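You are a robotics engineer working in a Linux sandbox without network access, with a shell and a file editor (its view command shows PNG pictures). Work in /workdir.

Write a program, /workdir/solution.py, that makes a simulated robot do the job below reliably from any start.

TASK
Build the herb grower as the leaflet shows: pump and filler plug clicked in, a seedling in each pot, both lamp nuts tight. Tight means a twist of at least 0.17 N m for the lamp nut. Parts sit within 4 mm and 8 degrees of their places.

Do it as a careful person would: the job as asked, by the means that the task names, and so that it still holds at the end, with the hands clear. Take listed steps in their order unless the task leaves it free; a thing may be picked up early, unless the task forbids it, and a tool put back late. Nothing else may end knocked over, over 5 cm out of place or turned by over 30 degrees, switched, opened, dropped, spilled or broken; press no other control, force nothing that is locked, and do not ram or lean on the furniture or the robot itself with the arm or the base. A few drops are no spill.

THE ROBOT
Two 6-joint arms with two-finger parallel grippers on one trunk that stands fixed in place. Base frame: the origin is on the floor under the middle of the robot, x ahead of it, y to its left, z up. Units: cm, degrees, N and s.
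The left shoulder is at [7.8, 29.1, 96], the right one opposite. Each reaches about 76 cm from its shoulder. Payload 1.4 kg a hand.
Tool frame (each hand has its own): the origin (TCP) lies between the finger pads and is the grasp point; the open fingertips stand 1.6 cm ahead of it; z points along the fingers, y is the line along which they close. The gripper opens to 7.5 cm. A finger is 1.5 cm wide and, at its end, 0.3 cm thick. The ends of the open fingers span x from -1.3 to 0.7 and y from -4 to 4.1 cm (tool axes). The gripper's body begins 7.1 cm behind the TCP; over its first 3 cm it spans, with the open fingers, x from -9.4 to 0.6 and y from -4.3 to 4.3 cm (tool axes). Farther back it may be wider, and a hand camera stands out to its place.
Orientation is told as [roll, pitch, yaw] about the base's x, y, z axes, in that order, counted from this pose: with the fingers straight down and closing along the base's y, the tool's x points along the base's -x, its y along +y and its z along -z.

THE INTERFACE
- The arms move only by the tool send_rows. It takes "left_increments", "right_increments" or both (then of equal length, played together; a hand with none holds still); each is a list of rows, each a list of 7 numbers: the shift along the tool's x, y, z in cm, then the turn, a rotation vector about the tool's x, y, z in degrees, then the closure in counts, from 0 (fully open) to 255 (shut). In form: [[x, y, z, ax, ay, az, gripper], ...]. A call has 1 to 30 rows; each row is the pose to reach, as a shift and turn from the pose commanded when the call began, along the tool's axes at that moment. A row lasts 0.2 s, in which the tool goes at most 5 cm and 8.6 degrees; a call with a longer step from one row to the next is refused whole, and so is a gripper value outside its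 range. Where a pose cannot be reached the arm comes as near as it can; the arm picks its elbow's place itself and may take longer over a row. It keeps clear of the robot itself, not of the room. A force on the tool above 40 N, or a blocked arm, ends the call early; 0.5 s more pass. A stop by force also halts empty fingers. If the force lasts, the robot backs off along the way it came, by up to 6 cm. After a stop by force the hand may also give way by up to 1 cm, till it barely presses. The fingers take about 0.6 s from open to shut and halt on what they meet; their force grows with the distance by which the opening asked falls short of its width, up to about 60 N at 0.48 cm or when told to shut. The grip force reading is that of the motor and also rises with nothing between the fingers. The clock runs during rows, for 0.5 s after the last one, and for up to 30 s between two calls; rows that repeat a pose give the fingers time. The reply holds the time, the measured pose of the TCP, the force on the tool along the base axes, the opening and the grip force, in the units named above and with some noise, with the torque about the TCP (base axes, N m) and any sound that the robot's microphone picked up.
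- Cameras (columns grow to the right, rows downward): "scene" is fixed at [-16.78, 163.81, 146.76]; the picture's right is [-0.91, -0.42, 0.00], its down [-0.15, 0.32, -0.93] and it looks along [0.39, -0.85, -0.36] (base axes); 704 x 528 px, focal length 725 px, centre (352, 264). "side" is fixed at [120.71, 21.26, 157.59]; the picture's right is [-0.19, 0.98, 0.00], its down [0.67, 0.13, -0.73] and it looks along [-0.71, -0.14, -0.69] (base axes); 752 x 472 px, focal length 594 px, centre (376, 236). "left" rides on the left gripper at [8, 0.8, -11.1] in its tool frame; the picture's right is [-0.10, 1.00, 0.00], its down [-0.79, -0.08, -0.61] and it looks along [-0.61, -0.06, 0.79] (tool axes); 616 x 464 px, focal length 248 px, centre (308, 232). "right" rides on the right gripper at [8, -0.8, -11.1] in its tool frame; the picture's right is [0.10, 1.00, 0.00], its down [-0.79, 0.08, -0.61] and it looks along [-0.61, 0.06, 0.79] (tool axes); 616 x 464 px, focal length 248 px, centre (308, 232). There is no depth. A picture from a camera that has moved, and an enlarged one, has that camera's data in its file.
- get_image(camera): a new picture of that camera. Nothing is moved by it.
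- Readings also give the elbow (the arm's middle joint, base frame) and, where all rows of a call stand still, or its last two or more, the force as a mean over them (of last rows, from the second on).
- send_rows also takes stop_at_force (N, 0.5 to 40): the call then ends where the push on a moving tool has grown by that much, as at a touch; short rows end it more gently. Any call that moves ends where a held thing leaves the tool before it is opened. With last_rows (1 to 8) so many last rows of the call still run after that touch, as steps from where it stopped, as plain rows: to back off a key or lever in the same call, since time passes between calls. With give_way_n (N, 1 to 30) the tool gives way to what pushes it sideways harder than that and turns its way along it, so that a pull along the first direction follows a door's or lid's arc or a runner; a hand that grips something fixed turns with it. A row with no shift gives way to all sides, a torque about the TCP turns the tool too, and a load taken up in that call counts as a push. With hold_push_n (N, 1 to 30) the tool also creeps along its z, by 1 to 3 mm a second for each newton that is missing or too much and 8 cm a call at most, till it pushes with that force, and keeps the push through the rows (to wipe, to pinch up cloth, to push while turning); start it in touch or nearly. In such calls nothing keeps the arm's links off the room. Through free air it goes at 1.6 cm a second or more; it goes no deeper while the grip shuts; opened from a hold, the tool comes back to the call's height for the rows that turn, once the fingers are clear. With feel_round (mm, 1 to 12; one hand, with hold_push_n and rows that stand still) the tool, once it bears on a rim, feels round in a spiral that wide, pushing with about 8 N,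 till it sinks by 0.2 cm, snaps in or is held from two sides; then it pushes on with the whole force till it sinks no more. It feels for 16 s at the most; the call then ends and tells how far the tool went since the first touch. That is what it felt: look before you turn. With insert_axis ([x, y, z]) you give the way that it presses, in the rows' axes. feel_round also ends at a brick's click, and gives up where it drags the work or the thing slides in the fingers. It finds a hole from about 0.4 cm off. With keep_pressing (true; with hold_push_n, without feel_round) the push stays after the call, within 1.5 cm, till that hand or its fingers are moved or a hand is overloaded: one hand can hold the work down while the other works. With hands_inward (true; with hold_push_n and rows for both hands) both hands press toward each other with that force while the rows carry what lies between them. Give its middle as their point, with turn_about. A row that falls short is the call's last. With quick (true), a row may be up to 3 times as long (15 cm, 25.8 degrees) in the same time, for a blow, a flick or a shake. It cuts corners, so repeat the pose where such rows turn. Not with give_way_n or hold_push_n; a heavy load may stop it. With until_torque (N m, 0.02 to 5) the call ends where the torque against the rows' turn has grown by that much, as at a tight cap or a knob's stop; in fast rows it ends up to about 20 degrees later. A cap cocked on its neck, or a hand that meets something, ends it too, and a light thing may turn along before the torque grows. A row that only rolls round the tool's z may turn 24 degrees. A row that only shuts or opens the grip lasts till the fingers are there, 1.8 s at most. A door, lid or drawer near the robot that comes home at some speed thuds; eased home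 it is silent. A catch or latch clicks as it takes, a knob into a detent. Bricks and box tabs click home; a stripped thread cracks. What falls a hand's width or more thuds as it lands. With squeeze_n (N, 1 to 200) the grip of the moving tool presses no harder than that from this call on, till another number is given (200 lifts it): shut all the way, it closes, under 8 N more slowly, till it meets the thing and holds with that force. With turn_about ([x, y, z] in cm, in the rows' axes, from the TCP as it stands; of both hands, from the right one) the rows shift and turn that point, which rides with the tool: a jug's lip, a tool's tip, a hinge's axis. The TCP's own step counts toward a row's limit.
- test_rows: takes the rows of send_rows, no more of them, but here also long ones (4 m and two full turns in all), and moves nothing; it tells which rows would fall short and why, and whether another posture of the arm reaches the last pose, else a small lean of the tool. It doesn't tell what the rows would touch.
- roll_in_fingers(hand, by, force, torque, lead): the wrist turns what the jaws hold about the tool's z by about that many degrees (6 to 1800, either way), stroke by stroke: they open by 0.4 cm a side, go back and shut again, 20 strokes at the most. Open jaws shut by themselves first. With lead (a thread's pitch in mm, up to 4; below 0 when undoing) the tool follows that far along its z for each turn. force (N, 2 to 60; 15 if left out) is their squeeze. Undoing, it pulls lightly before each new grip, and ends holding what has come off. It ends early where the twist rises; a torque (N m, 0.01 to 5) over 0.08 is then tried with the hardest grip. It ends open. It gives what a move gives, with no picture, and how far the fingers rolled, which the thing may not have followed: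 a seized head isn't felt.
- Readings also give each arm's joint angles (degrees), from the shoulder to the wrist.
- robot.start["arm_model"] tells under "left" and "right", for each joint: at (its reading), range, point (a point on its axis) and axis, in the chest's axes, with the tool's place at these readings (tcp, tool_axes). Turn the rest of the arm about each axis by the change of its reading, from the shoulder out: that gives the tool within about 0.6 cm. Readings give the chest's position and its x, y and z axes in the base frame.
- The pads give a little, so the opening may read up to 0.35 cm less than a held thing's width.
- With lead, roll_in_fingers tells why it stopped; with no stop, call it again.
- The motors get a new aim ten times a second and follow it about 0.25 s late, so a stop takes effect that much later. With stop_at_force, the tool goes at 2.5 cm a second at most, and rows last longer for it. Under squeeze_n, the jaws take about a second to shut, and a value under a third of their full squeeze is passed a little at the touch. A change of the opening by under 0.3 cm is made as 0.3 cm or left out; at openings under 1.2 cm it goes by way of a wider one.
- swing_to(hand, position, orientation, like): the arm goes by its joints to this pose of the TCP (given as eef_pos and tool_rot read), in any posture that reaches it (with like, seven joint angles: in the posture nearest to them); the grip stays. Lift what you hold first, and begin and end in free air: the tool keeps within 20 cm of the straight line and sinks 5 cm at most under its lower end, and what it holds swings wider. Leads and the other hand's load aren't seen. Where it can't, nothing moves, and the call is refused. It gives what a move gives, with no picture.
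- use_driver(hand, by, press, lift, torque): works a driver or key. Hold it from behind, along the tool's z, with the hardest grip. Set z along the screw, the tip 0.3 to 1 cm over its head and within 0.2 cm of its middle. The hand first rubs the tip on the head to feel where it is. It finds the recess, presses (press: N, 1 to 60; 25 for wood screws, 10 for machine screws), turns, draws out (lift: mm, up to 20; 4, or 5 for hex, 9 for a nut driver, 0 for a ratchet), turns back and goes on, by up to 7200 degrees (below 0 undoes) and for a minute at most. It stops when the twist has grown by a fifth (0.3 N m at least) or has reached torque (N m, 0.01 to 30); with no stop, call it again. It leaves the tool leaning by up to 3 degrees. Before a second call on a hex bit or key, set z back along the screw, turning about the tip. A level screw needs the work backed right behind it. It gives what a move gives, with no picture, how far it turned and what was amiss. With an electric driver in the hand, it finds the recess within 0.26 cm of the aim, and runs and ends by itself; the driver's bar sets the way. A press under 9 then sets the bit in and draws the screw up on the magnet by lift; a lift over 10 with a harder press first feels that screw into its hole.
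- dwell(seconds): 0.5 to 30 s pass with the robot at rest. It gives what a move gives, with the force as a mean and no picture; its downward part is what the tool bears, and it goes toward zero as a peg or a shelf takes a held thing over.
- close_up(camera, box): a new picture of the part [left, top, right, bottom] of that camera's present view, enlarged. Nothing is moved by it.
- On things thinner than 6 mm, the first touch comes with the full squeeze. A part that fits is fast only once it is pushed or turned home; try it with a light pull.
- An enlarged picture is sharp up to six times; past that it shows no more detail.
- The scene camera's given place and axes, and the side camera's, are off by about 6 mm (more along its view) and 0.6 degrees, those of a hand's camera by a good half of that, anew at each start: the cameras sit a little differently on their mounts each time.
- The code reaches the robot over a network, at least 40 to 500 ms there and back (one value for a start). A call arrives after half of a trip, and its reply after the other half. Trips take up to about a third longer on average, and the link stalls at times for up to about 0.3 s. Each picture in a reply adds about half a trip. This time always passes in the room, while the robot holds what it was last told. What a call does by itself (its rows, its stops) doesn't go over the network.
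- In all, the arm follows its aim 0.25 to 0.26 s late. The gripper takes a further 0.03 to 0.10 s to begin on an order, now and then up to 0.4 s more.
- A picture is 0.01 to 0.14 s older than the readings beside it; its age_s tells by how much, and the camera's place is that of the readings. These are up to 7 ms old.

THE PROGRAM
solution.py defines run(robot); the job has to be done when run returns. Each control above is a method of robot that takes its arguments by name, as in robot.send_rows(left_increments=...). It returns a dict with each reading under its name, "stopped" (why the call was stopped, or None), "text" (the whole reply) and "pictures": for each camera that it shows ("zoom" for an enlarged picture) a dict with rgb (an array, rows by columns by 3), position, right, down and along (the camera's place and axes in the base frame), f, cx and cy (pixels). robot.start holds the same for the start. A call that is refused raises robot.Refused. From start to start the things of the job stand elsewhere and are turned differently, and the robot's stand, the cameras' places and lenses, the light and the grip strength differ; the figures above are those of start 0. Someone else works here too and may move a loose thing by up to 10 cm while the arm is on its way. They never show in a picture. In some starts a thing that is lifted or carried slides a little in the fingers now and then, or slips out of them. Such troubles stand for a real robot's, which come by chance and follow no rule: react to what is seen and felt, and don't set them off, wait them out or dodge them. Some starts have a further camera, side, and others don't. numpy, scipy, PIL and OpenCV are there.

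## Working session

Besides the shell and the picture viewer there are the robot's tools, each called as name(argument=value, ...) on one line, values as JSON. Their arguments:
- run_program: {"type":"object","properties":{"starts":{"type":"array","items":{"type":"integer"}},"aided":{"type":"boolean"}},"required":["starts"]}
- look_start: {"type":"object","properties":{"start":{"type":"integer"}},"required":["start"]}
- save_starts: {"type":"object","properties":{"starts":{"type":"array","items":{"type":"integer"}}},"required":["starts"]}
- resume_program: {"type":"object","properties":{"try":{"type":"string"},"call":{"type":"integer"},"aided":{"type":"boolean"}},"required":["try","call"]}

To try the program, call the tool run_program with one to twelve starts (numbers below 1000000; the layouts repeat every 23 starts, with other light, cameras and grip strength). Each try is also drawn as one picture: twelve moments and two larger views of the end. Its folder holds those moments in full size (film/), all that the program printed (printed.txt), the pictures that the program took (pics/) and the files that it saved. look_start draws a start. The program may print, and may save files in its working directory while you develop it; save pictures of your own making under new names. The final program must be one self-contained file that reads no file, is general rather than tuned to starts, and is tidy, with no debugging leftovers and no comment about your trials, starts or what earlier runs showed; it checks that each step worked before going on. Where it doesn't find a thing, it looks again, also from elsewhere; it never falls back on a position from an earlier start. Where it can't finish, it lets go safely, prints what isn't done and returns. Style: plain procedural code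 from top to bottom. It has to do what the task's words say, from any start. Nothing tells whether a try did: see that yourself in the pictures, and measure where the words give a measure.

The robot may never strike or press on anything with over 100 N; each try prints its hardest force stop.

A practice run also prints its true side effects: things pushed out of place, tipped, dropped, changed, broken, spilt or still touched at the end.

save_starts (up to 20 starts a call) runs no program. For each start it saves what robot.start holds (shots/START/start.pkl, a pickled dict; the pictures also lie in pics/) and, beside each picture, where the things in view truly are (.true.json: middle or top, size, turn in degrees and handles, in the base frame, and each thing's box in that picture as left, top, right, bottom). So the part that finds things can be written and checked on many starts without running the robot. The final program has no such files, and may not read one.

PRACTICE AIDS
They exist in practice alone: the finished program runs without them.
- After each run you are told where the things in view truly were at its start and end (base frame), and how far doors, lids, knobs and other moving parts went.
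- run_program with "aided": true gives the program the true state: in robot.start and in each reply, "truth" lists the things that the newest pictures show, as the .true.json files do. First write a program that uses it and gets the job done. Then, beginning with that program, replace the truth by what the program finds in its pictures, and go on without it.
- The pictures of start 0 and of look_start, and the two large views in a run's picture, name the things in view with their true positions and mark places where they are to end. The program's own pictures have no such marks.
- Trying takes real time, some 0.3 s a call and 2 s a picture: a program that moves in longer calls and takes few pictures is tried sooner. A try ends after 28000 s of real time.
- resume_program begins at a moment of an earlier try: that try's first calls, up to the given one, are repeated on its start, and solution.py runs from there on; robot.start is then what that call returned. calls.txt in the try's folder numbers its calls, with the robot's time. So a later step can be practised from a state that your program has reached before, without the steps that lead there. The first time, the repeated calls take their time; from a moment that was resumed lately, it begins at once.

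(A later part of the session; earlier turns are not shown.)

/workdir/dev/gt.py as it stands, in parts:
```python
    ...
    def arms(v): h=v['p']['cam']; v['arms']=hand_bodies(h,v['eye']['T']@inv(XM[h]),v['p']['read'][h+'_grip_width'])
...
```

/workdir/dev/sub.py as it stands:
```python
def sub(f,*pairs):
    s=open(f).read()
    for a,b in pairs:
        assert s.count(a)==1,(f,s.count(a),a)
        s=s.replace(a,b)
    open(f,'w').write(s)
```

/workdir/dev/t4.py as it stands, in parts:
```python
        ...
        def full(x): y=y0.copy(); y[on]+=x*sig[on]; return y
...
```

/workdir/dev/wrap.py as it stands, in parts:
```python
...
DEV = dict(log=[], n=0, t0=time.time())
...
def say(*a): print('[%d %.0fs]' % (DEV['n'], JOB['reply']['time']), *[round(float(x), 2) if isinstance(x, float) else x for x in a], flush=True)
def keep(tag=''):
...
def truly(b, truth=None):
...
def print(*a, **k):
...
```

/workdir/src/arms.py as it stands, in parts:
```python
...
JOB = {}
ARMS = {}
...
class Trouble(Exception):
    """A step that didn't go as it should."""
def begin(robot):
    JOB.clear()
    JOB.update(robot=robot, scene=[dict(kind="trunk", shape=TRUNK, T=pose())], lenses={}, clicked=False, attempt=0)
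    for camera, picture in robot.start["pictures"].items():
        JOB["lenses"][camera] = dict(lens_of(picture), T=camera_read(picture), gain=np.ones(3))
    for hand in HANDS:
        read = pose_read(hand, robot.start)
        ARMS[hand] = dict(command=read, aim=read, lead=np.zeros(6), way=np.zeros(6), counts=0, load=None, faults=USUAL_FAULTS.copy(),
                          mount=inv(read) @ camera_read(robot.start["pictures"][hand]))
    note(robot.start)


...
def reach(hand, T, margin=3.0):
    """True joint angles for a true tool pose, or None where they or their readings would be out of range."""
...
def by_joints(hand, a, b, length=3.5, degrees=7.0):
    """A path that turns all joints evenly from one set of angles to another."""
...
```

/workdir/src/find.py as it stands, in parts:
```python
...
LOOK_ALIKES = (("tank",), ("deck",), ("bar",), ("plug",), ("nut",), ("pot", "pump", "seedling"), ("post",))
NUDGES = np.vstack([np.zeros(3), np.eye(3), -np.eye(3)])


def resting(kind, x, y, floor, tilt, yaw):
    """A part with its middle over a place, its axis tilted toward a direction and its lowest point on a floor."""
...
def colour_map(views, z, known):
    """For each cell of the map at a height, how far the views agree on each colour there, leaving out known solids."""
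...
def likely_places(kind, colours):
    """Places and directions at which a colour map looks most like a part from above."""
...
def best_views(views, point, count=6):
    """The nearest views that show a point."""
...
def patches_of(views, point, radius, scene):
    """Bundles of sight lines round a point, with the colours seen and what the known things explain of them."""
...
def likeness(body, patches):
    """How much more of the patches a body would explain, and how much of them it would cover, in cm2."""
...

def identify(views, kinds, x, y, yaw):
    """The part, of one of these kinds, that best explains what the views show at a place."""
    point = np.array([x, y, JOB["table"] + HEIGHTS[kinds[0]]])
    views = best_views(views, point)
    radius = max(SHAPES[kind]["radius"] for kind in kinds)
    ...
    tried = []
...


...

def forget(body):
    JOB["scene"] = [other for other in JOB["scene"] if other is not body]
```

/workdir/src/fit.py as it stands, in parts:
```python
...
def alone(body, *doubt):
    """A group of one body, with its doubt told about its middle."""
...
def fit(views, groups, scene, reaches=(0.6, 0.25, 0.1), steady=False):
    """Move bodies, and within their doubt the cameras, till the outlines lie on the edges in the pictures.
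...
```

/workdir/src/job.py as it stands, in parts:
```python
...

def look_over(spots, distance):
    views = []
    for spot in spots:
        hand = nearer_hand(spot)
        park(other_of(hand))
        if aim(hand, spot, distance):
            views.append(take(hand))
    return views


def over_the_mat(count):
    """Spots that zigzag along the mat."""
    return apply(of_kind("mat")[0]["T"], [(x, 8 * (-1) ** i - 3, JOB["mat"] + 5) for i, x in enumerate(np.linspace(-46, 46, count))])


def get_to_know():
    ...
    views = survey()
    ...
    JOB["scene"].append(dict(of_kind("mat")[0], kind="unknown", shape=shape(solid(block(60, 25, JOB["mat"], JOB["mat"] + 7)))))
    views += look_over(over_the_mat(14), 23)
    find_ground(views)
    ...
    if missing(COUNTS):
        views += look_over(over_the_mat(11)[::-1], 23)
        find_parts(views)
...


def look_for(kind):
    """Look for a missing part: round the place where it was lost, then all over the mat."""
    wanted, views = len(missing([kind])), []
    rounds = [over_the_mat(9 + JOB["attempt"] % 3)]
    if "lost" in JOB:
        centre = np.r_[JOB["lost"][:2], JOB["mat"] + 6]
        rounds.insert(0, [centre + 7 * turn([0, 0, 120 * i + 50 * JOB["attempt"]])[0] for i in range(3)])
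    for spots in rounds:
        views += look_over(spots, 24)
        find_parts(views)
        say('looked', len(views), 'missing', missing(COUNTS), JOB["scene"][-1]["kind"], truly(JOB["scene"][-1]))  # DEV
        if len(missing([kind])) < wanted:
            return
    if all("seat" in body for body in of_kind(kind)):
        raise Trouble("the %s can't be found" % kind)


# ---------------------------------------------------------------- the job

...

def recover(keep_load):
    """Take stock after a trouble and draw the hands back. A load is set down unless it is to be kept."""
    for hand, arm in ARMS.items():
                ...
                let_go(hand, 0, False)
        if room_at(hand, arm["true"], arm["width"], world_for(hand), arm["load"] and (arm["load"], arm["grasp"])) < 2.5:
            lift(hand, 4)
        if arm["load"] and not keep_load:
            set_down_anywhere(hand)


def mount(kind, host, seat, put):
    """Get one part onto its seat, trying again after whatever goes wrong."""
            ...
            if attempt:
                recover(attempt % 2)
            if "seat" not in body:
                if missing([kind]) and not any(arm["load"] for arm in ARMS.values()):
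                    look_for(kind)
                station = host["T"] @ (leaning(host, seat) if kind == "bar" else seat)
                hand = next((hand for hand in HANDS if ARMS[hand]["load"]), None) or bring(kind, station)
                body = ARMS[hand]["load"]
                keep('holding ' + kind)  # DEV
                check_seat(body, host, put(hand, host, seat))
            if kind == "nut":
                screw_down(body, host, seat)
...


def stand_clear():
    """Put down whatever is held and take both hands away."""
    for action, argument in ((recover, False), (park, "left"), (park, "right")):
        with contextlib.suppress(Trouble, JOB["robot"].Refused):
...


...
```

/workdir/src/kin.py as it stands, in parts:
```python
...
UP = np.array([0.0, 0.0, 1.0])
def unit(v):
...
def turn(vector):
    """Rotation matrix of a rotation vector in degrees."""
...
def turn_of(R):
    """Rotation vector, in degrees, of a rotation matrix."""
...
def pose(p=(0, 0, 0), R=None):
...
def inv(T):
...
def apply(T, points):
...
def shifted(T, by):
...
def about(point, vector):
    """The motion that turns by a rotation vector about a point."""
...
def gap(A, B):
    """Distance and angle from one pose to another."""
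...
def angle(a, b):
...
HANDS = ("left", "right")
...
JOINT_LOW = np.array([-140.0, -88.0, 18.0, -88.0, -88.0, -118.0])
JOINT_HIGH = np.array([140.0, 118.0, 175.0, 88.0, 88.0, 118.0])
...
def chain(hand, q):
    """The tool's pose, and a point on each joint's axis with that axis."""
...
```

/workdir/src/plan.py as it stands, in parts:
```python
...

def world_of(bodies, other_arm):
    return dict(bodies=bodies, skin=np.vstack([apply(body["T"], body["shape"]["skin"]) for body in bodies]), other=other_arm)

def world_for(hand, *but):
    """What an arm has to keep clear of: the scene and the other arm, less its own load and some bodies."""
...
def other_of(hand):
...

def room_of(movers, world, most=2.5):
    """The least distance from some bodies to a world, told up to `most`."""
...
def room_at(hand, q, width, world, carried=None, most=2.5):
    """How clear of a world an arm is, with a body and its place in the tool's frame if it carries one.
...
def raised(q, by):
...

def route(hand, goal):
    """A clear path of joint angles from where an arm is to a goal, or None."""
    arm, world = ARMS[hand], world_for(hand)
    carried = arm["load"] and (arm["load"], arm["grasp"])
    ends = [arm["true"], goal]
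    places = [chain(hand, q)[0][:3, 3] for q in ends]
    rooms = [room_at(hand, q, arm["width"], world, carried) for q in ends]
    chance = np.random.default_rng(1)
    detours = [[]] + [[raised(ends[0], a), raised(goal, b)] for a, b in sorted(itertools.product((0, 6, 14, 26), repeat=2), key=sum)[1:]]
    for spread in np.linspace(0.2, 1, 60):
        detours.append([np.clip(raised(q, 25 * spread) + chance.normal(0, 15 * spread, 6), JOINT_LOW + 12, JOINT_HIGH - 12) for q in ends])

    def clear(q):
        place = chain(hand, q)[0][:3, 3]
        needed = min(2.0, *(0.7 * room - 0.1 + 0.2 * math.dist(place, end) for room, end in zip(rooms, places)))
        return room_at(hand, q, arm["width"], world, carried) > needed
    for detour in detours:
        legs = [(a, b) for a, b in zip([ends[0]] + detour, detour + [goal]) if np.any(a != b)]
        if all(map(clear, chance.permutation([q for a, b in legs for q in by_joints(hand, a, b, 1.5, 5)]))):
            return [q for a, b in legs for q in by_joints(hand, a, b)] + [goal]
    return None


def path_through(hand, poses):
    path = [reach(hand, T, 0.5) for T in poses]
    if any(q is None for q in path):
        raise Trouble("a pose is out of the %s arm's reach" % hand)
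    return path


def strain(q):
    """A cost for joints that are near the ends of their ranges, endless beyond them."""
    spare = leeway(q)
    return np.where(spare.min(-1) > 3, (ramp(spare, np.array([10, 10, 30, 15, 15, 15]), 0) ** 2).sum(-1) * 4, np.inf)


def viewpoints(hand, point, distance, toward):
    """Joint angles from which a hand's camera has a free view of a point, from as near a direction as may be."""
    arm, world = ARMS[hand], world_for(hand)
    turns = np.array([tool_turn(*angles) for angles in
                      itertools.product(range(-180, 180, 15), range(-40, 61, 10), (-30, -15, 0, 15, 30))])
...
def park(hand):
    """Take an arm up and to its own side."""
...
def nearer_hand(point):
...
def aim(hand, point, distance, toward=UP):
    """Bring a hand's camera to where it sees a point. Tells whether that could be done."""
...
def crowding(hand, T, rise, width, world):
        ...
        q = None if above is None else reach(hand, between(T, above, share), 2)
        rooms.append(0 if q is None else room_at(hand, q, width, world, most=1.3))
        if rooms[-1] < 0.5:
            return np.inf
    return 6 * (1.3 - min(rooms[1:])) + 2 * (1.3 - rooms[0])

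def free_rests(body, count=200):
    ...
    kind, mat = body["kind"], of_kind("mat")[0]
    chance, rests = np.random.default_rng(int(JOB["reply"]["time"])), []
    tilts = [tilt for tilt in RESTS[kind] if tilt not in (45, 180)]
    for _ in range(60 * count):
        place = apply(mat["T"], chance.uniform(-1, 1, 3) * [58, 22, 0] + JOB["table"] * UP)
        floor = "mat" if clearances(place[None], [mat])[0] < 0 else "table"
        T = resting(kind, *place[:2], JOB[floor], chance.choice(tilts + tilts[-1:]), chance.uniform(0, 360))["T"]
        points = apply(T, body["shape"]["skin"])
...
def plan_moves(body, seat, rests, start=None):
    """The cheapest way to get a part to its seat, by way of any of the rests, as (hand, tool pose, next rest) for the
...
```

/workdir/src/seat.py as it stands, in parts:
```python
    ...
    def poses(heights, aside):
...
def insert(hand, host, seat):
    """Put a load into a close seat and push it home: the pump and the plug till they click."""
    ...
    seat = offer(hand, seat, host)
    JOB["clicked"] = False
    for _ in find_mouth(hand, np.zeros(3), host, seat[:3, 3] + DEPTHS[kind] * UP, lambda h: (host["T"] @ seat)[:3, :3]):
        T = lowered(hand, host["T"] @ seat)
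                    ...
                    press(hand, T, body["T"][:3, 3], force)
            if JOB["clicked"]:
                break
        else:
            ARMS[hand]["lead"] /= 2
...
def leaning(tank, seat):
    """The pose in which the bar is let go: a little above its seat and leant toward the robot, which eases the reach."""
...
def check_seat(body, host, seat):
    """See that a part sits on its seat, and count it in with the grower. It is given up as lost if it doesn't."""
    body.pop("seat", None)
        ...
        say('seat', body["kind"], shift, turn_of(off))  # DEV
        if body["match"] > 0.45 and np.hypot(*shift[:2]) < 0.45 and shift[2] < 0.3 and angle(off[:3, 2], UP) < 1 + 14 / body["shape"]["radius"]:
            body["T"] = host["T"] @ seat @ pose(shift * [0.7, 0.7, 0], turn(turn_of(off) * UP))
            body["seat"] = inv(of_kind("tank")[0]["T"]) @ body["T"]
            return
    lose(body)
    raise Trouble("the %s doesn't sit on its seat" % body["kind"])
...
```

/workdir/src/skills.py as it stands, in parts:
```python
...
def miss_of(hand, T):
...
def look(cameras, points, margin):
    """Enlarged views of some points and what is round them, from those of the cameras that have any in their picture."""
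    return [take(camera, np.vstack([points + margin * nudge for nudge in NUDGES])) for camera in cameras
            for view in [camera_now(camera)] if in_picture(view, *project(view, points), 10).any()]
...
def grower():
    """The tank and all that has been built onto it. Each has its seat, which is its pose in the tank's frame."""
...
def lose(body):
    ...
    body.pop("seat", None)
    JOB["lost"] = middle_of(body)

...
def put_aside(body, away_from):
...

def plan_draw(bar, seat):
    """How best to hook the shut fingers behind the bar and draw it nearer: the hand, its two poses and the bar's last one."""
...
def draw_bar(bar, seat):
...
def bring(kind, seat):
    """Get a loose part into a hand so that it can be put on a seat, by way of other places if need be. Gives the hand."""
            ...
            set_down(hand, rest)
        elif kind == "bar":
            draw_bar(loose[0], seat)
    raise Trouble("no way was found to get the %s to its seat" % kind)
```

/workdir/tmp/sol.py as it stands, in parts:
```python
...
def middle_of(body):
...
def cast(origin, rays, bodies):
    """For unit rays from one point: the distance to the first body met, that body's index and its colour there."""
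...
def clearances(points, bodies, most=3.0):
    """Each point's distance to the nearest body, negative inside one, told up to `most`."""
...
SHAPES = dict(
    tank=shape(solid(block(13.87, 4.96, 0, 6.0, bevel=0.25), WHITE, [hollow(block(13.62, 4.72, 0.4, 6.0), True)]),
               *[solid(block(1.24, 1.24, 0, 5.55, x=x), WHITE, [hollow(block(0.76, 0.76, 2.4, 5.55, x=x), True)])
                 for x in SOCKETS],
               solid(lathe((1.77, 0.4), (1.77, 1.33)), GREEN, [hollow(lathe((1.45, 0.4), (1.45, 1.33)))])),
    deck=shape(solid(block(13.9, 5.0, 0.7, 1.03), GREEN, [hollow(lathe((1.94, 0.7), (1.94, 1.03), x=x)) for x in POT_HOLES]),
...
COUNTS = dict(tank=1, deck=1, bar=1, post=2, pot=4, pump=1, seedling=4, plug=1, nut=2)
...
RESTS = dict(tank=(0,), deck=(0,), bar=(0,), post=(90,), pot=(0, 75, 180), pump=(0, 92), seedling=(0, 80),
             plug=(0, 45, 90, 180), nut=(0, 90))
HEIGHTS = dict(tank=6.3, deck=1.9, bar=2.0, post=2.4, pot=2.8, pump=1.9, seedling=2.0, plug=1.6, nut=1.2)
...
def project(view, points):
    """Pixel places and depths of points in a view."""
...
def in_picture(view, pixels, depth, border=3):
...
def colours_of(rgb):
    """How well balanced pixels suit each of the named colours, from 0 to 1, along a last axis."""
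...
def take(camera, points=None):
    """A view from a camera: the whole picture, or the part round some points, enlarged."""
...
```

```bash
cd /workdir && python - <<'E'
import sys,re; sys.path.insert(0,'dev')
from sub import sub
s=open('src/plan.py').read()
a=s.index('def route('); b=s.index('def path_through(')
s=s[:a]+'''def route(hand, goal):
    """A clear path of joint angles from where an arm is to a goal, or None. Branches are grown from both ends till they meet."""
    arm, world = ARMS[hand], world_for(hand)
    ends = [arm["true"], goal]
    places = [chain(hand, q)[0][:3, 3] for q in ends]
    rooms = [room_at(hand, q, arm["width"], world, carried_by(hand)) for q in ends]

    def clear(q):
        place = chain(hand, q)[0][:3, 3]
        needed = min(2.0, *(min(room, 0.7 * room) - 0.1 + 0.15 * math.dist(place, end) for room, end in zip(rooms, places)))
        return room_at(hand, q, arm["width"], world, carried_by(hand)) > needed

    def free(a, b):
        return all(map(clear, CHANCE.permutation(by_joints(hand, a, b, 1.5, 5))))
    trees = [[[end]] for end in ends]
    for count in range(1, 700):
        tree, other = trees[count % 2], trees[1 - count % 2]
        if count < 8:
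            branch = [tree[0][0], raised(tree[0][0], (0, 6, 14, 26)[count // 2])]
        else:
            stem, spread = tree[CHANCE.integers(len(tree), size=2).max()], CHANCE.uniform(2, 14)
            q = raised(stem[-1], spread) + CHANCE.normal(0, spread, 6) * [0.6, 0.6, 1, 1, 1.5, 2]
            branch = stem + [np.clip(q, np.minimum(stem[-1], JOINT_LOW + 12), np.maximum(stem[-1], JOINT_HIGH - 12))]
        if free(*branch[-2:]):
            tree.append(branch)
            for rest in sorted(other, key=lambda rest: np.linalg.norm(rest[-1] - branch[-1]))[:4]:
                if free(branch[-1], rest[-1]):
                    return shortened(hand, (branch + rest[::-1])[::1 - 2 * (count % 2)], free)
    return None


def shortened(hand, stops, free):
    """The path through some joint angles, leaving out those that it can freely do without."""
    path = []
    while len(stops) > 1:
        skip = next(i for i in range(len(stops) - 1, 0, -1) if i == 1 or free(stops[0], stops[i]))
        path, stops = path + by_joints(hand, stops[0], stops[skip]) + [stops[skip]], stops[skip:]
    return path


'''+s[b:]
open('src/plan.py','w').write(s)
sub('src/plan.py',
('''def room_of(movers''','''def carried_by(hand):
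    return ARMS[hand]["load"] and (ARMS[hand]["load"], ARMS[hand]["grasp"])


def room_of(movers'''),
('''        if free and reach(hand, poses[i]) is not None and \\
                room_at(hand, q[i], arm["width"], world, arm["load"] and (arm["load"], arm["grasp"])) > 2:''',
'''        if free and reach(hand, poses[i]) is not None and room_at(hand, q[i], arm["width"], world, carried_by(hand)) > 2:'''),
('''def world_of(bodies''','''CHANCE = np.random.default_rng(0)


def world_of(bodies'''),
('''    chance, rests = np.random.default_rng(int(JOB["reply"]["time"])), []
''','''    rests = []
'''),("chance.uniform(-1, 1, 3)","CHANCE.uniform(-1, 1, 3)"),("chance.choice(tilts + tilts[-1:]), chance.uniform","CHANCE.choice(tilts + tilts[-1:]), CHANCE.uniform"),
('''        rooms.append(0 if q is None else room_at(hand, q, width, world, most=1.3))
        if rooms[-1] < 0.5:
            return np.inf
    return 6 * (1.3 - min(rooms[1:])) + 2 * (1.3 - rooms[0])''',
'''        rooms.append(0 if q is None else room_at(hand, q, width, world, most=1.3 + share // 1))
        if rooms[-1] < 0.5 + 0.3 * share // 1:
            return np.inf
    return 6 * (1.3 - min(rooms[1:])) + 2 * (1.3 - rooms[0]) + 3 * (2.3 - rooms[1])'''.replace("0.3 * share // 1","0.3 * (share == 1)").replace("share // 1","(share == 1)")))
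sub('src/job.py',('''arm["load"] and (arm["load"], arm["grasp"])) < 2.5''','''carried_by(hand)) < 2.5'''))
E
export OMP_NUM_THREADS=1; python dev/t23.py runs/mock5/route*;  (timeout 550 python dev/mock.py 4 0.12 & timeout 550 python dev/mock.py 5 0.12; wait); for m in 4 5; do grep -E "TROUBLE|take|seat |END|FINAL|Error|arc|draw|started|\*\*\*|looked" runs/mock$m/log.txt | cut -c1-110 | head -70; done
```

```text
runs/mock5/route_1.pkl left [ 25.24   4.09 100.83  76.35  -0.   -24.94] [ 1.65 50.94 71.62 55.22 39.95 86.54] [27.44 42.16 97.89] [52.77 38.66 81.54]
[ 2.5   2.5   2.5   2.26  1.85  1.31  0.82  0.34 -0.09 -0.13 -0.22 -0.21 -0.18 -0.23 -0.09 -0.56 -0.59 -0.59 -0.55 -0.43 -0.29 -0.27 -0.23  0.46]
[2.5 2.5 2.5 2.5 2.5 2.5 2.5 2.5 2.5 2.5 2.5]
[ 0.46  0.41  0.38  0.37 -0.05 -0.44 -0.3   0.05  0.08  1.69  2.5 ]
36 0.4136528968811035
real 157 s, cpu 153 s
real 283 s, cpu 277 s
[0 1s] take pump left 53.56 [47.2  54.7  75.41] tilt 92 tool [-0.02  0.03 -1.  ] rest [41.73 56.56 75.48]
[15 25s] take pump left 36.29 [40.24 54.83 75.41] tilt 91 tool [ 0.52  0.59 -0.62] rest [41.55 54.68 74.  ]
[29 45s] take pump left 18.55 [41.51 54.63 76.24] tilt 0 tool [-0.06  0.16 -0.99] rest False
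[51 80s] seat pump [ 0.01 -0.05  0.01] [ 0.03 -0.12 -0.  ]
[51 80s] take deck left 24.97 [64.5  34.5  76.44] tilt 0 tool [ 0.48 -0.13 -0.87] rest False
[72 105s] seat deck [ 0.08  0.04 -0.03] [-0.1  -0.03 -0.03]
[72 105s] take plug left 19.3 [41.4 39.3 75.8] tilt 0 tool [ 0.04 -0.07 -1.  ] rest False
[95 143s] seat plug [0.02 0.01 0.03] [-0.24  0.21 -0.  ]
[95 143s] take pot left 19.41 [44.6  46.5  77.04] tilt 0 tool [ 0.38  0.18 -0.91] rest False
[111 166s] seat pot [ 0.02  0.02 -0.01] [-0.12  0.01 -0.01]
[111 166s] take pot left 18.79 [41.1  28.7  77.04] tilt 0 tool [ 0.15  0.31 -0.94] rest False
[127 187s] seat pot [ 0.01  0.   -0.01] [ 0.11 -0.29  0.01]
[127 187s] take pot left 17.85 [46.9  37.   77.04] tilt 0 tool [ 0.07  0.05 -1.  ] rest False
*** MOVED pot [41.9  37.12 77.02]
[129 191s] TROUBLE the pot isn't where it was
[135 198s] looked 3 missing [] pot err [-0.06  0.04  0.02] tilt 0.0/0
[135 198s] take pot left 17.85 [41.84 37.16 77.04] tilt 0 tool [ 0.07 -0.04 -1.  ] rest False
[151 219s] seat pot [ 0.    0.03 -0.01] [ 0.    0.2  -0.02]
[151 219s] take pot left 19.03 [34.5  16.4  75.96] tilt 75 tool [ 0.5   0.4  -0.77] rest False
*** SLIDE
[168 245s] seat pot [ 0.47  0.04 -0.01] [ 0.08 -0.97 -0.01]
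[170 246s] seat pot [ 0.47  0.04 -0.01] [ 0.04 -1.42 -0.06]
[172 249s] seat pot [ 0.49  0.03 -0.02] [-0.13 -1.07 -0.06]
[172 249s] TROUBLE the pot doesn't sit on its seat
[178 255s] looked 3 missing ['pot'] pot err [-0.06  0.01  0.03] tilt 0.0/0
[200 286s] looked 13 missing ['pot'] pot err [-0.06  0.01  0.03] tilt 0.0/0
[200 286s] TROUBLE the pot can't be found
[207 296s] looked 3 missing ['pot'] pot err [-0.06  0.01  0.03] tilt 0.0/0
[230 324s] looked 14 missing ['pot'] pot err [-0.06  0.01  0.03] tilt 0.0/0
[230 324s] TROUBLE the pot can't be found
[237 333s] looked 3 missing ['pot'] pot err [-0.06  0.01  0.03] tilt 0.0/0
[256 359s] looked 12 missing ['pot'] pot err [-0.06  0.01  0.03] tilt 0.0/0
[256 359s] TROUBLE the pot can't be found
[263 368s] looked 3 missing ['pot'] pot err [-0.06  0.01  0.03] tilt 0.0/0
[284 396s] looked 13 missing ['pot'] pot err [-0.06  0.01  0.03] tilt 0.0/0
[284 396s] TROUBLE the pot can't be found
[291 405s] looked 3 missing ['pot'] pot err [-0.06  0.01  0.03] tilt 0.0/0
[314 434s] looked 14 missing ['pot'] pot err [-0.06  0.01  0.03] tilt 0.0/0
[314 434s] TROUBLE the pot can't be found
[321 444s] looked 3 missing ['pot'] pot err [-0.06  0.01  0.03] tilt 0.0/0
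[340 470s] looked 12 missing ['pot'] pot err [-0.06  0.01  0.03] tilt 0.0/0
[340 470s] TROUBLE the pot can't be found
[347 479s] looked 3 missing ['pot'] pot err [-0.06  0.01  0.03] tilt 0.0/0
[368 507s] looked 13 missing ['pot'] pot err [-0.06  0.01  0.03] tilt 0.0/0
[368 507s] TROUBLE the pot can't be found
[369 510s] END 5
FINAL plug [0.1 0.  8.7] 0 | pot [-5.1  0.   5.2] 0 | pot [5.3 0.  5.2] 0 | pot [10.7  0.1  5.3] 0 | pot [-10.
[0 1s] take pump left 56.28 [-2.1  78.1  75.41] tilt 92 tool [-0.03 -0.01 -1.  ] rest [-5.15 72.86 75.48]
[15 23s] take pump left 40.83 [-2.92 72.95 75.41] tilt 92 tool [-0.73 -0.04 -0.68] rest [36.34 32.99 74.9 ]
[31 54s] take pump left 18.61 [36.3  32.99 77.13] tilt 0 tool [ 0.11  0.23 -0.97] rest False
[54 90s] seat pump [-0.01 -0.04  0.03] [-0.09  0.39 -0.05]
[54 90s] take deck left 21.59 [24.7  73.5  76.44] tilt 0 tool [ 0.  0. -1.] rest False
[75 117s] seat deck [-0.01  0.07 -0.01] [0.06 0.05 0.12]
[75 117s] take plug left 18.08 [ 7.8 63.9 75.8] tilt 0 tool [ 0.  0. -1.] rest False
[98 149s] seat plug [-0.08 -0.08  0.02] [ 0.34  0.19 -0.04]
[98 149s] take pot left 17.22 [11.7  52.6  77.04] tilt 0 tool [ 0.  0. -1.] rest False
[114 169s] seat pot [ 0.03  0.02 -0.01] [-0.    0.04 -0.01]
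[114 169s] take pot left 17.22 [-2.8  66.7  77.04] tilt 0 tool [ 0.  0. -1.] rest False
*** SLIDE
[130 191s] seat pot [-0.18  0.05 -0.02] [-0.25 -0.25 -0.01]
[130 191s] take pot left 17.22 [17.9  66.7  77.04] tilt 0 tool [ 0.  0. -1.] rest False
[146 210s] seat pot [ 0.03 -0.   -0.03] [ 0.08 -0.49 -0.01]
[146 210s] take pot left 17.31 [20.3  38.4  76.14] tilt 0 tool [-0.16  0.07 -0.98] rest False
[162 229s] seat pot [ 0.08  0.04 -0.03] [-0.68 -0.31 -0.05]
[162 229s] take seedling left 17.09 [41.3  22.5  78.25] tilt 0 tool [ 0.  0. -1.] rest False
[178 249s] seat seedling [ 0.02  0.02 -0.09] [-0.16 -0.04 -0.09]
[178 249s] take seedling left 20.58 [66.9  19.9  78.25] tilt 0 tool [ 0.56 -0.14 -0.82] rest False
[194 271s] seat seedling [-0.03 -0.02 -0.08] [ 0.48  0.39 -0.04]
[194 271s] take seedling left 21.94 [70.   13.4  77.35] tilt 0 tool [ 0.68 -0.21 -0.71] rest False
*** SLIDE
[210 292s] seat seedling [ 0.03 -0.03 -0.07] [ 0.08 -0.36  0.05]
[210 292s] take seedling left 23.12 [74.3  23.1  77.35] tilt 0 tool [ 0.76  0.04 -0.64] rest False
*** DROP [74.23 23.05 77.33]
[218 302s] TROUBLE a held thing left the tool
[227 312s] looked 3 missing [] seedling err [-0.03 -0.02  0.02] tilt 0.0/0
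[227 312s] take seedling left 22.96 [74.2  23.03 77.35] tilt 0 tool [ 0.76 -0.05 -0.64] rest False
[243 333s] seat seedling [-0.05 -0.01 -0.06] [ 0.12  0.22 -0.03]
[243 333s] take post left 41.42 [62.3  30.5  76.39] tilt 90 tool [ 0.35  0.35 -0.87] rest [27.37 72.11 75.59]
*** MOVED post [63.69 32.77 76.37]
[245 335s] TROUBLE the post isn't where it was
[251 342s] looked 3 missing [] post err [-0.02 -0.03  0.02] tilt 90.0/90
[251 342s] take post left 42.28 [63.67 32.74 76.39] tilt 89 tool [ 0.51  0.27 -0.82] rest [29.54 67.77 75.59]
[265 364s] take post left 23.23 [21.23 69.66 75.59] tilt 89 tool [ 0.63 -0.14 -0.77] rest False
[286 396s] seat post [-0.    0.05 -0.01] [-0.06 -0.12  0.18]
[286 396s] take post left 43.74 [66.9  25.9  76.39] tilt 90 tool [ 0.5   0.5  -0.71] rest [26.21 68.47 75.59]
*** SLIDE
*** SLIDE
[303 422s] take post left 23.33 [18.28 71.19 75.59] tilt 90 tool [ 0.55 -0.19 -0.82] rest False
*** SLIDE
[334 476s] seat post [ 0.04 -0.15  0.03] [-0.1  -0.15  0.12]
[334 476s] take bar left 19.48 [50.8  50.8  75.68] tilt 0 tool [ 0.  0. -1.] rest False
*** MOVED bar [43.83 57.28 75.66]
[336 479s] TROUBLE the bar isn't where it was
[342 485s] looked 3 missing [] bar err [ 0.02  0.   -0.03] tilt 2.4/0
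   draw 60.4 left [46.4  59.38 77.09 42.08 55.83 76.86] [ 0.  0. -1.] [0. 0. 0.] [ 31.  63.  57.  60.   0. -91
*** MOVED nut [55.09 36.13 75.48]
[344 488s] TROUBLE the nut isn't where it was
   draw 60.4 left [46.4  59.38 77.09 42.08 55.83 76.86] [ 0.  0. -1.] [0. 0. 0.] [ 31.  63.  57.  60.   0. -91
   draw 58.3 left [35.15 68.89 76.89 30.04 64.72 76.61] [ 0.  0. -1.] [-0.48 -0.4  14.8 ] [ 48.  59.  66.  56.
[355 501s] TROUBLE the bar isn't where it was
[361 507s] looked 3 missing [] nut err [ 0.03 -0.06 -0.06] tilt 9.7/0
[361 507s] take bar left 19.09 [43.84 57.3  75.68] tilt 0 tool [-0. -0. -1.] rest False
[389 549s] seat bar [ 0.02 -0.14  0.01] [ 1.47  0.05 -0.16]
[389 549s] take nut left 21.79 [57.  32.  75.5] tilt 0 tool [ 0.11 -0.63 -0.77] rest False
[408 587s] started 160 [ 0.08 -0.29  0.02] [0 0 0] [0 0 0]
[413 590s] seat nut [-0.04  0.06 -0.08] [-0.2  -0.16  0.02]
[413 590s] arc left 505 325 [ 0.42  0.   -0.91]
[461 688s] seat nut [-0.02  0.08 -0.02] [ 0.08  0.32 -0.06]
[461 688s] TROUBLE no way was found to get the nut to its seat
[462 690s] TROUBLE no way was found to get the nut to its seat
[462 690s] TROUBLE no way was found to get the nut to its seat
[462 690s] TROUBLE no way was found to get the nut to its seat
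[462 690s] TROUBLE no way was found to get the nut to its seat
[462 690s] TROUBLE no way was found to get the nut to its seat
[462 690s] TROUBLE no way was found to get the nut to its seat
[462 690s] TROUBLE no way was found to get the nut to its seat
[463 692s] END 1
```

```bash
cd /workdir && python - <<'E'
import sys,re; sys.path.insert(0,'dev')
from sub import sub
s=open('src/find.py').read()
a=s.index('def identify('); b=s.index('def forget(')
s=s[:a]+'''def identify(views, guesses, nudges):
    """The part that best explains what the views show at one place, from guesses that are nudged about and fitted."""
    radius = max(guess["shape"]["radius"] for guess in guesses)
    patches = patches_of(views, np.mean([middle_of(guess) for guess in guesses], axis=0), radius + 2, JOB["scene"])
    tried = []
    for guess in sorted(guesses, key=lambda guess: -likeness(guess, patches)[0]):
        if len(tried) < 5 and all(other["kind"] != guess["kind"] or angle(other["T"][:3, 2], guess["T"][:3, 2]) > 40
                                  for other in tried):
            for step in (1.0, 1.0, 0.7, 0.5, 0.3) * (len(nudges) // 6):
                nudged = [shifted(about(middle_of(guess), by[3:] * 40 / radius) @ guess["T"], by[:3]) for by in step * nudges]
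                guess["T"] = max(nudged, key=lambda T: likeness(dict(guess, T=T), patches)[0])
            tried.append(fitted(guess, views, patches))
    best = max(tried, key=merit)
    if best["kind"] in ("pump", "post", "plug"):
        tried.append(fitted(dict(best, T=best["T"] @ about(best["shape"]["middle"] - 0.25 * UP, [180, 0, 0])), views, patches))
    print('     ',middle_of(best),len(views),*['%s %d g%.1f s%.2f m%.2f|'%(g['kind'],angle(g['T'][:3,2],UP),g['gain'],g['gain']/(g['area']+.01),g['match']) for g in sorted(tried,key=merit)[::-1][:3]])  # DEV
    return max(tried, key=merit)


def fitted(guess, views, patches):
    tilting = 40 / max(guess["shape"]["radius"], 2)
    fit(views, [alone(guess, 1.5, 1.5, 0.7, tilting, tilting, 30)], JOB["scene"], (1.0, 0.7, 0.4, 0.25), True)
    guess["gain"], guess["area"] = likeness(guess, patches)
    return guess


def merit(guess):
    return guess["gain"] * (0.3 + guess["match"])


def admit(body, views, least):
    """Add a part to the scene if it fits well enough, set squarely on its floor if it fits about as well that way."""
    if body["match"] > least and body["gain"] > 0.3 + 0.3 * body["area"]:
        kind, T, middle = body["kind"], body["T"], middle_of(body)
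        tilt = min((tilt for tilt in RESTS[kind] if tilt != 45), key=lambda tilt: abs(tilt - angle(T[:3, 2], UP)))
        yaw = np.degrees(np.arctan2(*T[1::-1, 2 if tilt % 180 else 0]))
        square = min((resting(kind, *middle[:2], JOB["table"] + floor, tilt, yaw) for floor in (0, 0.9, 1.7)),
                     key=lambda one: math.dist(middle_of(one), middle))
        fit(views, [alone(square, 0.5, 0.5, 0.02, 0.02, 0.02, 10)], JOB["scene"], (0.5, 0.25), True)
        body["square"] = square["match"] > body["match"] - 0.08
        JOB["scene"].append(dict(body, T=square["T"]) if body["square"] else body)


def of_kind(*kinds):
    return [body for body in JOB["scene"] if body["kind"] in kinds]


def missing(kinds):
    return [kind for kind in kinds for _ in range(COUNTS[kind] - len(of_kind(kind)))]


def find_parts(views):
    """Add to the scene those missing parts that the views show lying free, the plainest first."""
    for kinds, least in itertools.product(LOOK_ALIKES, (0.72, 0.6, 0.45)):
        if not missing(kinds):
            continue
        z = JOB["table"] + HEIGHTS[kinds[0]]
        known = [apply(body["T"], body["shape"]["skin"]) for body in of_kind(*COUNTS, "board")]
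        for x, y, yaw in likely_places(kinds[0], colour_map(views, z, known))[:len(missing(kinds)) + 3]:
            near = best_views(views, np.array([x, y, z]))
            guesses = [resting(kind, x, y, JOB["table"] + floor, tilt, yaw + spin) for kind in sorted(set(missing(kinds)))
                       for tilt in RESTS[kind] for floor in ((0.5, 1.6) if kind == "post" else (0.1, 0.9))
                       for spin in (range(0, 360, 180 if kind == "post" else 30) if tilt % 180 else (0,))]
            if guesses and len(near) > 1:
                admit(identify(near, guesses, LEVEL_NUDGES), near, least)


def find_fallen(views, kind, place):
    """Add to the scene a part that lies anyhow near a place, on or in other things: there the views show its colour unexplained."""
    form = SHAPES[kind]
    points = np.mgrid[-20:20:0.8, -20:20:0.8, 0.6:13:0.8].reshape(3, -1).T + [*place[:2], JOB["table"]]
    points = points[clearances(points, JOB["scene"], 0.5) > 0.2]
    votes, voters = np.zeros(len(points)), np.full(len(points), 0.5)
    for view in views:
        origin, (pixels, depth) = view["eye"]["T"][:3, 3], project(view, points)
        u, v = np.clip(np.round(pixels), 0, view["size"] - 1).astype(int).T
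        met, _, colour = cast(origin, unit(points - origin), JOB["scene"])
        suits = colours_of(view["balanced"][v, u])
        shown = in_picture(view, pixels, depth) & ~view["hidden"][v, u] & (met > np.linalg.norm(points - origin, axis=1))
        votes += shown * suits[:, form["solids"][0]["colour"]] * (1 - 0.6 * suits[np.arange(len(points)), colour])
        voters += shown
    votes /= voters
    wanted = len(missing([kind]))
    for _ in range(3):
        if len(missing([kind])) < wanted or np.sum(votes > 0.5) < 3:
            return
        cloud = points[votes > max(0.5, 0.75 * votes.max())]
        cloud = cloud[max(KDTree(cloud).query_ball_point(cloud, form["radius"]), key=len)]
        middle = cloud.mean(0)
        yaw = np.degrees(np.arctan2(*np.linalg.svd(cloud - middle, full_matrices=False)[2][0, 1::-1]))
        turns = [turn([0, 0, yaw + spin]) @ turn([0, tilt, 0]) for tilt in (0, 40, 65, 90, 115, 140, 180)
                 for spin in (range(0, 360, 30) if tilt % 180 else (0,))]
        near = best_views(views, middle)
        if len(near) > 1:
            admit(identify(near, [dict(kind=kind, shape=form, T=pose(middle, R) @ pose(-form["middle"])) for R in turns], ALL_NUDGES), near, 0.5)
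        votes[np.linalg.norm(points - middle, axis=1) < form["radius"] + 1] = 0


'''+s[b:]
open('src/find.py','w').write(s)
sub('src/find.py',('''NUDGES = np.vstack([np.zeros(3), np.eye(3), -np.eye(3)])
''','''ALL_NUDGES = np.vstack([np.zeros(6), np.eye(6), -np.eye(6)])
LEVEL_NUDGES = ALL_NUDGES[~ALL_NUDGES[:, 2:5].any(1)]
'''))
sub('src/skills.py',("for nudge in NUDGES]","for nudge in ALL_NUDGES[:, :3]]"),
('''def plan_draw(''','''def clear_site(tank):
    """Move aside each nut that would be hard to get at once the lamp stands."""
    lamp = [dict(kind="lamp", shape=SHAPES[kind], T=tank["T"] @ pose([x, 0, height]))
            for kind, _, places, height, _ in STEPS if kind in ("post", "bar") for x in places]
    for nut in of_kind("nut"):
        now = plan_moves(nut, nut["T"], [])
        JOB["scene"] += lamp
        then = plan_moves(nut, nut["T"], [])
        del JOB["scene"][-len(lamp):]
        say('site', middle_of(nut), now and now[3], then and then[3])  # DEV
        if now and (not then or then[3] > max(now[3] + 8, 30)):
            put_aside(nut, [shifted_body for by in (0, 10) for shifted_body in [dict(tank, T=shifted(tank["T"], by * unit(tank["T"][:3, 3] * [1, 1, 0])))]])


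def plan_draw('''),
('''        elif kind == "bar":
            draw_bar(loose[0], seat)
''','''        elif kind == "bar" and loose[0]["square"]:
            draw_bar(loose[0], seat)
        elif loose:
            lose(loose[0])
            break
'''))
sub('src/job.py',
('''def look_over(spots, distance):
    views = []
    for spot in spots:
        hand = nearer_hand(spot)
        park(other_of(hand))
        if aim(hand, spot, distance):
            views.append(take(hand))
    return views


def over_the_mat(count):
    """Spots that zigzag along the mat."""
    return apply(of_kind("mat")[0]["T"], [(x, 8 * (-1) ** i - 3, JOB["mat"] + 5) for i, x in enumerate(np.linspace(-46, 46, count))])
''','''def look_at(spot, toward=UP):
    """A view of a spot from about a direction, in a list that is empty if there is none to be had."""
    hand = nearer_hand(spot)
    park(other_of(hand))
    return [take(hand)] if aim(hand, spot, 23, toward) else []


def sweep(count):
    """Views of spots that zigzag along the mat."""
    spots = [(x, 8 * (-1) ** i - 3, JOB["mat"] + 5) for i, x in enumerate(np.linspace(-46, 46, count))]
    return [view for spot in apply(of_kind("mat")[0]["T"], spots) for view in look_at(spot)]
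'''),
("look_over(over_the_mat(14), 23)","sweep(14)"),("look_over(over_the_mat(11)[::-1], 23)","sweep(11)"))
s=open('src/job.py').read()
a=s.index('def look_for('); b=s.index('# ---------------------------------------------------------------- the job')
s=s[:a]+'''def look_for(kind):
    """Look for a missing part: from several sides at the place where it was lost, then all over the mat."""
    wanted = len(missing([kind]))
    place = JOB["lost"].get(kind, middle_of(*of_kind("tank")))
    spot = np.r_[place[:2], JOB["mat"] + 5]
    views = [view for i in range(4) for view in look_at(spot, 1.8 * UP + turn([0, 0, 90 * i + 35 * JOB["attempt"]])[0])]
    for wider in (False, True):
        if len(missing([kind])) == wanted:
            views += sweep(9 + JOB["attempt"] % 4) if wider else []
            find_parts(views)
        if len(missing([kind])) == wanted:
            find_fallen(views, kind, place)
        say('looked', len(views), 'missing', missing(COUNTS), JOB["scene"][-1]["kind"], truly(JOB["scene"][-1]))  # DEV
    if all("seat" in body for body in of_kind(kind)):
        raise Trouble("the %s can't be found" % kind)


'''+s[b:]
open('src/job.py','w').write(s)
sub('src/job.py',
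('''                station = host["T"] @ (leaning(host, seat) if kind == "bar" else seat)
                hand = next((hand for hand in HANDS if ARMS[hand]["load"]), None) or bring(kind, station)
                body = ARMS[hand]["load"]
                keep('holding ' + kind)  # DEV
                check_seat(body, host, put(hand, host, seat))
''','''                body = seat_part(kind, host, seat, put)
'''),
('''                if missing([kind]) and not any(arm["load"] for arm in ARMS.values()):
                    look_for(kind)
''',''),
('''def mount(''','''def seat_part(kind, host, seat, put):
    """Fetch a part unless one is held, put it on its seat and check it there. Gives the part."""
    hand = next((hand for hand in HANDS if ARMS[hand]["load"]), None)
    JOB["clicked"] = False
    if not hand:
        if missing([kind]):
            look_for(kind)
        for body in of_kind(kind) if kind not in ("pump", "plug", "nut") else ():
            if "seat" not in body and gap(body["T"], host["T"] @ seat)[0] < 0.6 and body["T"][2, 2] > 0.98:
                return check_seat(body, host, seat)
        if kind == "post":
            clear_site(host)
        hand = bring(kind, host["T"] @ (leaning(host, seat) if kind == "bar" else seat))
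    keep('holding ' + kind)  # DEV
    return check_seat(ARMS[hand]["load"], host, put(hand, host, seat))


def mount('''),
('''def recover(keep_load):
    """Take stock after a trouble and draw the hands back. A load is set down unless it is to be kept."""''',
'''def recover(kept_kind=None):
    """Take stock after a trouble and draw the hands back. A load is set down unless it is of a kind that is to be kept."""'''),
('''        if arm["load"] and not keep_load:''','''        if arm["load"] and arm["load"]["kind"] != kept_kind:'''),
("recover(attempt % 2)","recover(kind if attempt % 2 else None)"),("(recover, False)","(recover, None)"))
sub('src/arms.py',("clicked=False,","lost={}, clicked=False,"))
sub('src/skills.py',('JOB["lost"] = middle_of(body)','JOB["lost"][body["kind"]] = middle_of(body)'),
('''[shifted_body for by in (0, 10) for shifted_body in [dict(tank, T=shifted(tank["T"], by * unit(tank["T"][:3, 3] * [1, 1, 0])))]]''',
 '''[dict(tank, T=shifted(tank["T"], 10 * unit(tank["T"][:3, 3] * [1, 1, 0])))]'''))
sub('src/seat.py',('''    JOB["clicked"] = False
''',''),
('''            if JOB["clicked"]:
                break
''','''            if JOB["clicked"] or miss_of(hand, T)[2] > -0.1:
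                break
'''),
('''        if body["match"] > 0.45 and np.hypot(*shift[:2]) < 0.45 and shift[2] < 0.3 and angle(off[:3, 2], UP) < 1 + 14 / body["shape"]["radius"]:
            body["T"] = host["T"] @ seat @ pose(shift * [0.7, 0.7, 0], turn(turn_of(off) * UP))
            body["seat"] = inv(of_kind("tank")[0]["T"]) @ body["T"]
            return
''','''        upright = angle(off[:3, 2], UP) < 2.5 + 14 / body["shape"]["radius"]
        if JOB["clicked"] or (body["match"] > 0.45 and np.hypot(*shift[:2]) < 0.45 and shift[2] < 0.22 and upright):
            body["T"] = host["T"] @ seat @ pose(shift * [0.7, 0.7, 0] * (not JOB["clicked"]), turn(turn_of(off) * UP))
            body["seat"] = inv(of_kind("tank")[0]["T"]) @ body["T"]
            return body
'''),
('''    """See that a part sits on its seat, and count it in with the grower. It is given up as lost if it doesn't."""''',
 '''    """See that a part sits on its seat, or has clicked into it, and count it in with the grower. Else it is given up as lost."""'''))
E
export OMP_NUM_THREADS=1; (timeout 550 python dev/mock.py 4 0.25 & timeout 550 python dev/mock.py 5 0.12 post; wait); for m in 4 5; do grep -E "TROUBLE|take|END|FINAL|Error|arc|draw|site|\*\*\*|looked" runs/mock$m/log.txt | cut -c1-110 | head -70; done
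```

```text
Traceback (most recent call last):
  File "dev/wrap.py", line 65, in run
    else: a['held']=None; a['w']=want; s.fall(b); stopped='a held thing left the tool'; print('*** DROP',middle_of(b))
    ^^^^^^^^
  File "src/job.py", line 133, in run
  File "/workdir/dev/mock.py", line 88, in resumed
    for b in of_kind(*COUNTS): settle(b)
                               ^^^^^^
NameError: name 'settle' is not defined

real 0 s, cpu 1 s
Traceback (most recent call last):
  File "dev/wrap.py", line 65, in run
    else: a['held']=None; a['w']=want; s.fall(b); stopped='a held thing left the tool'; print('*** DROP',middle_of(b))
    ^^^^^^^^
  File "src/job.py", line 133, in run
  File "/workdir/dev/mock.py", line 88, in resumed
    for b in of_kind(*COUNTS): settle(b)
                               ^^^^^^
NameError: name 'settle' is not defined

real 0 s, cpu 1 s
    else: a['held']=None; a['w']=want; s.fall(b); stopped='a held thing left the tool'; print('*** DROP',middl
NameError: name 'settle' is not defined
    else: a['held']=None; a['w']=want; s.fall(b); stopped='a held thing left the tool'; print('*** DROP',middl
NameError: name 'settle' is not defined
```

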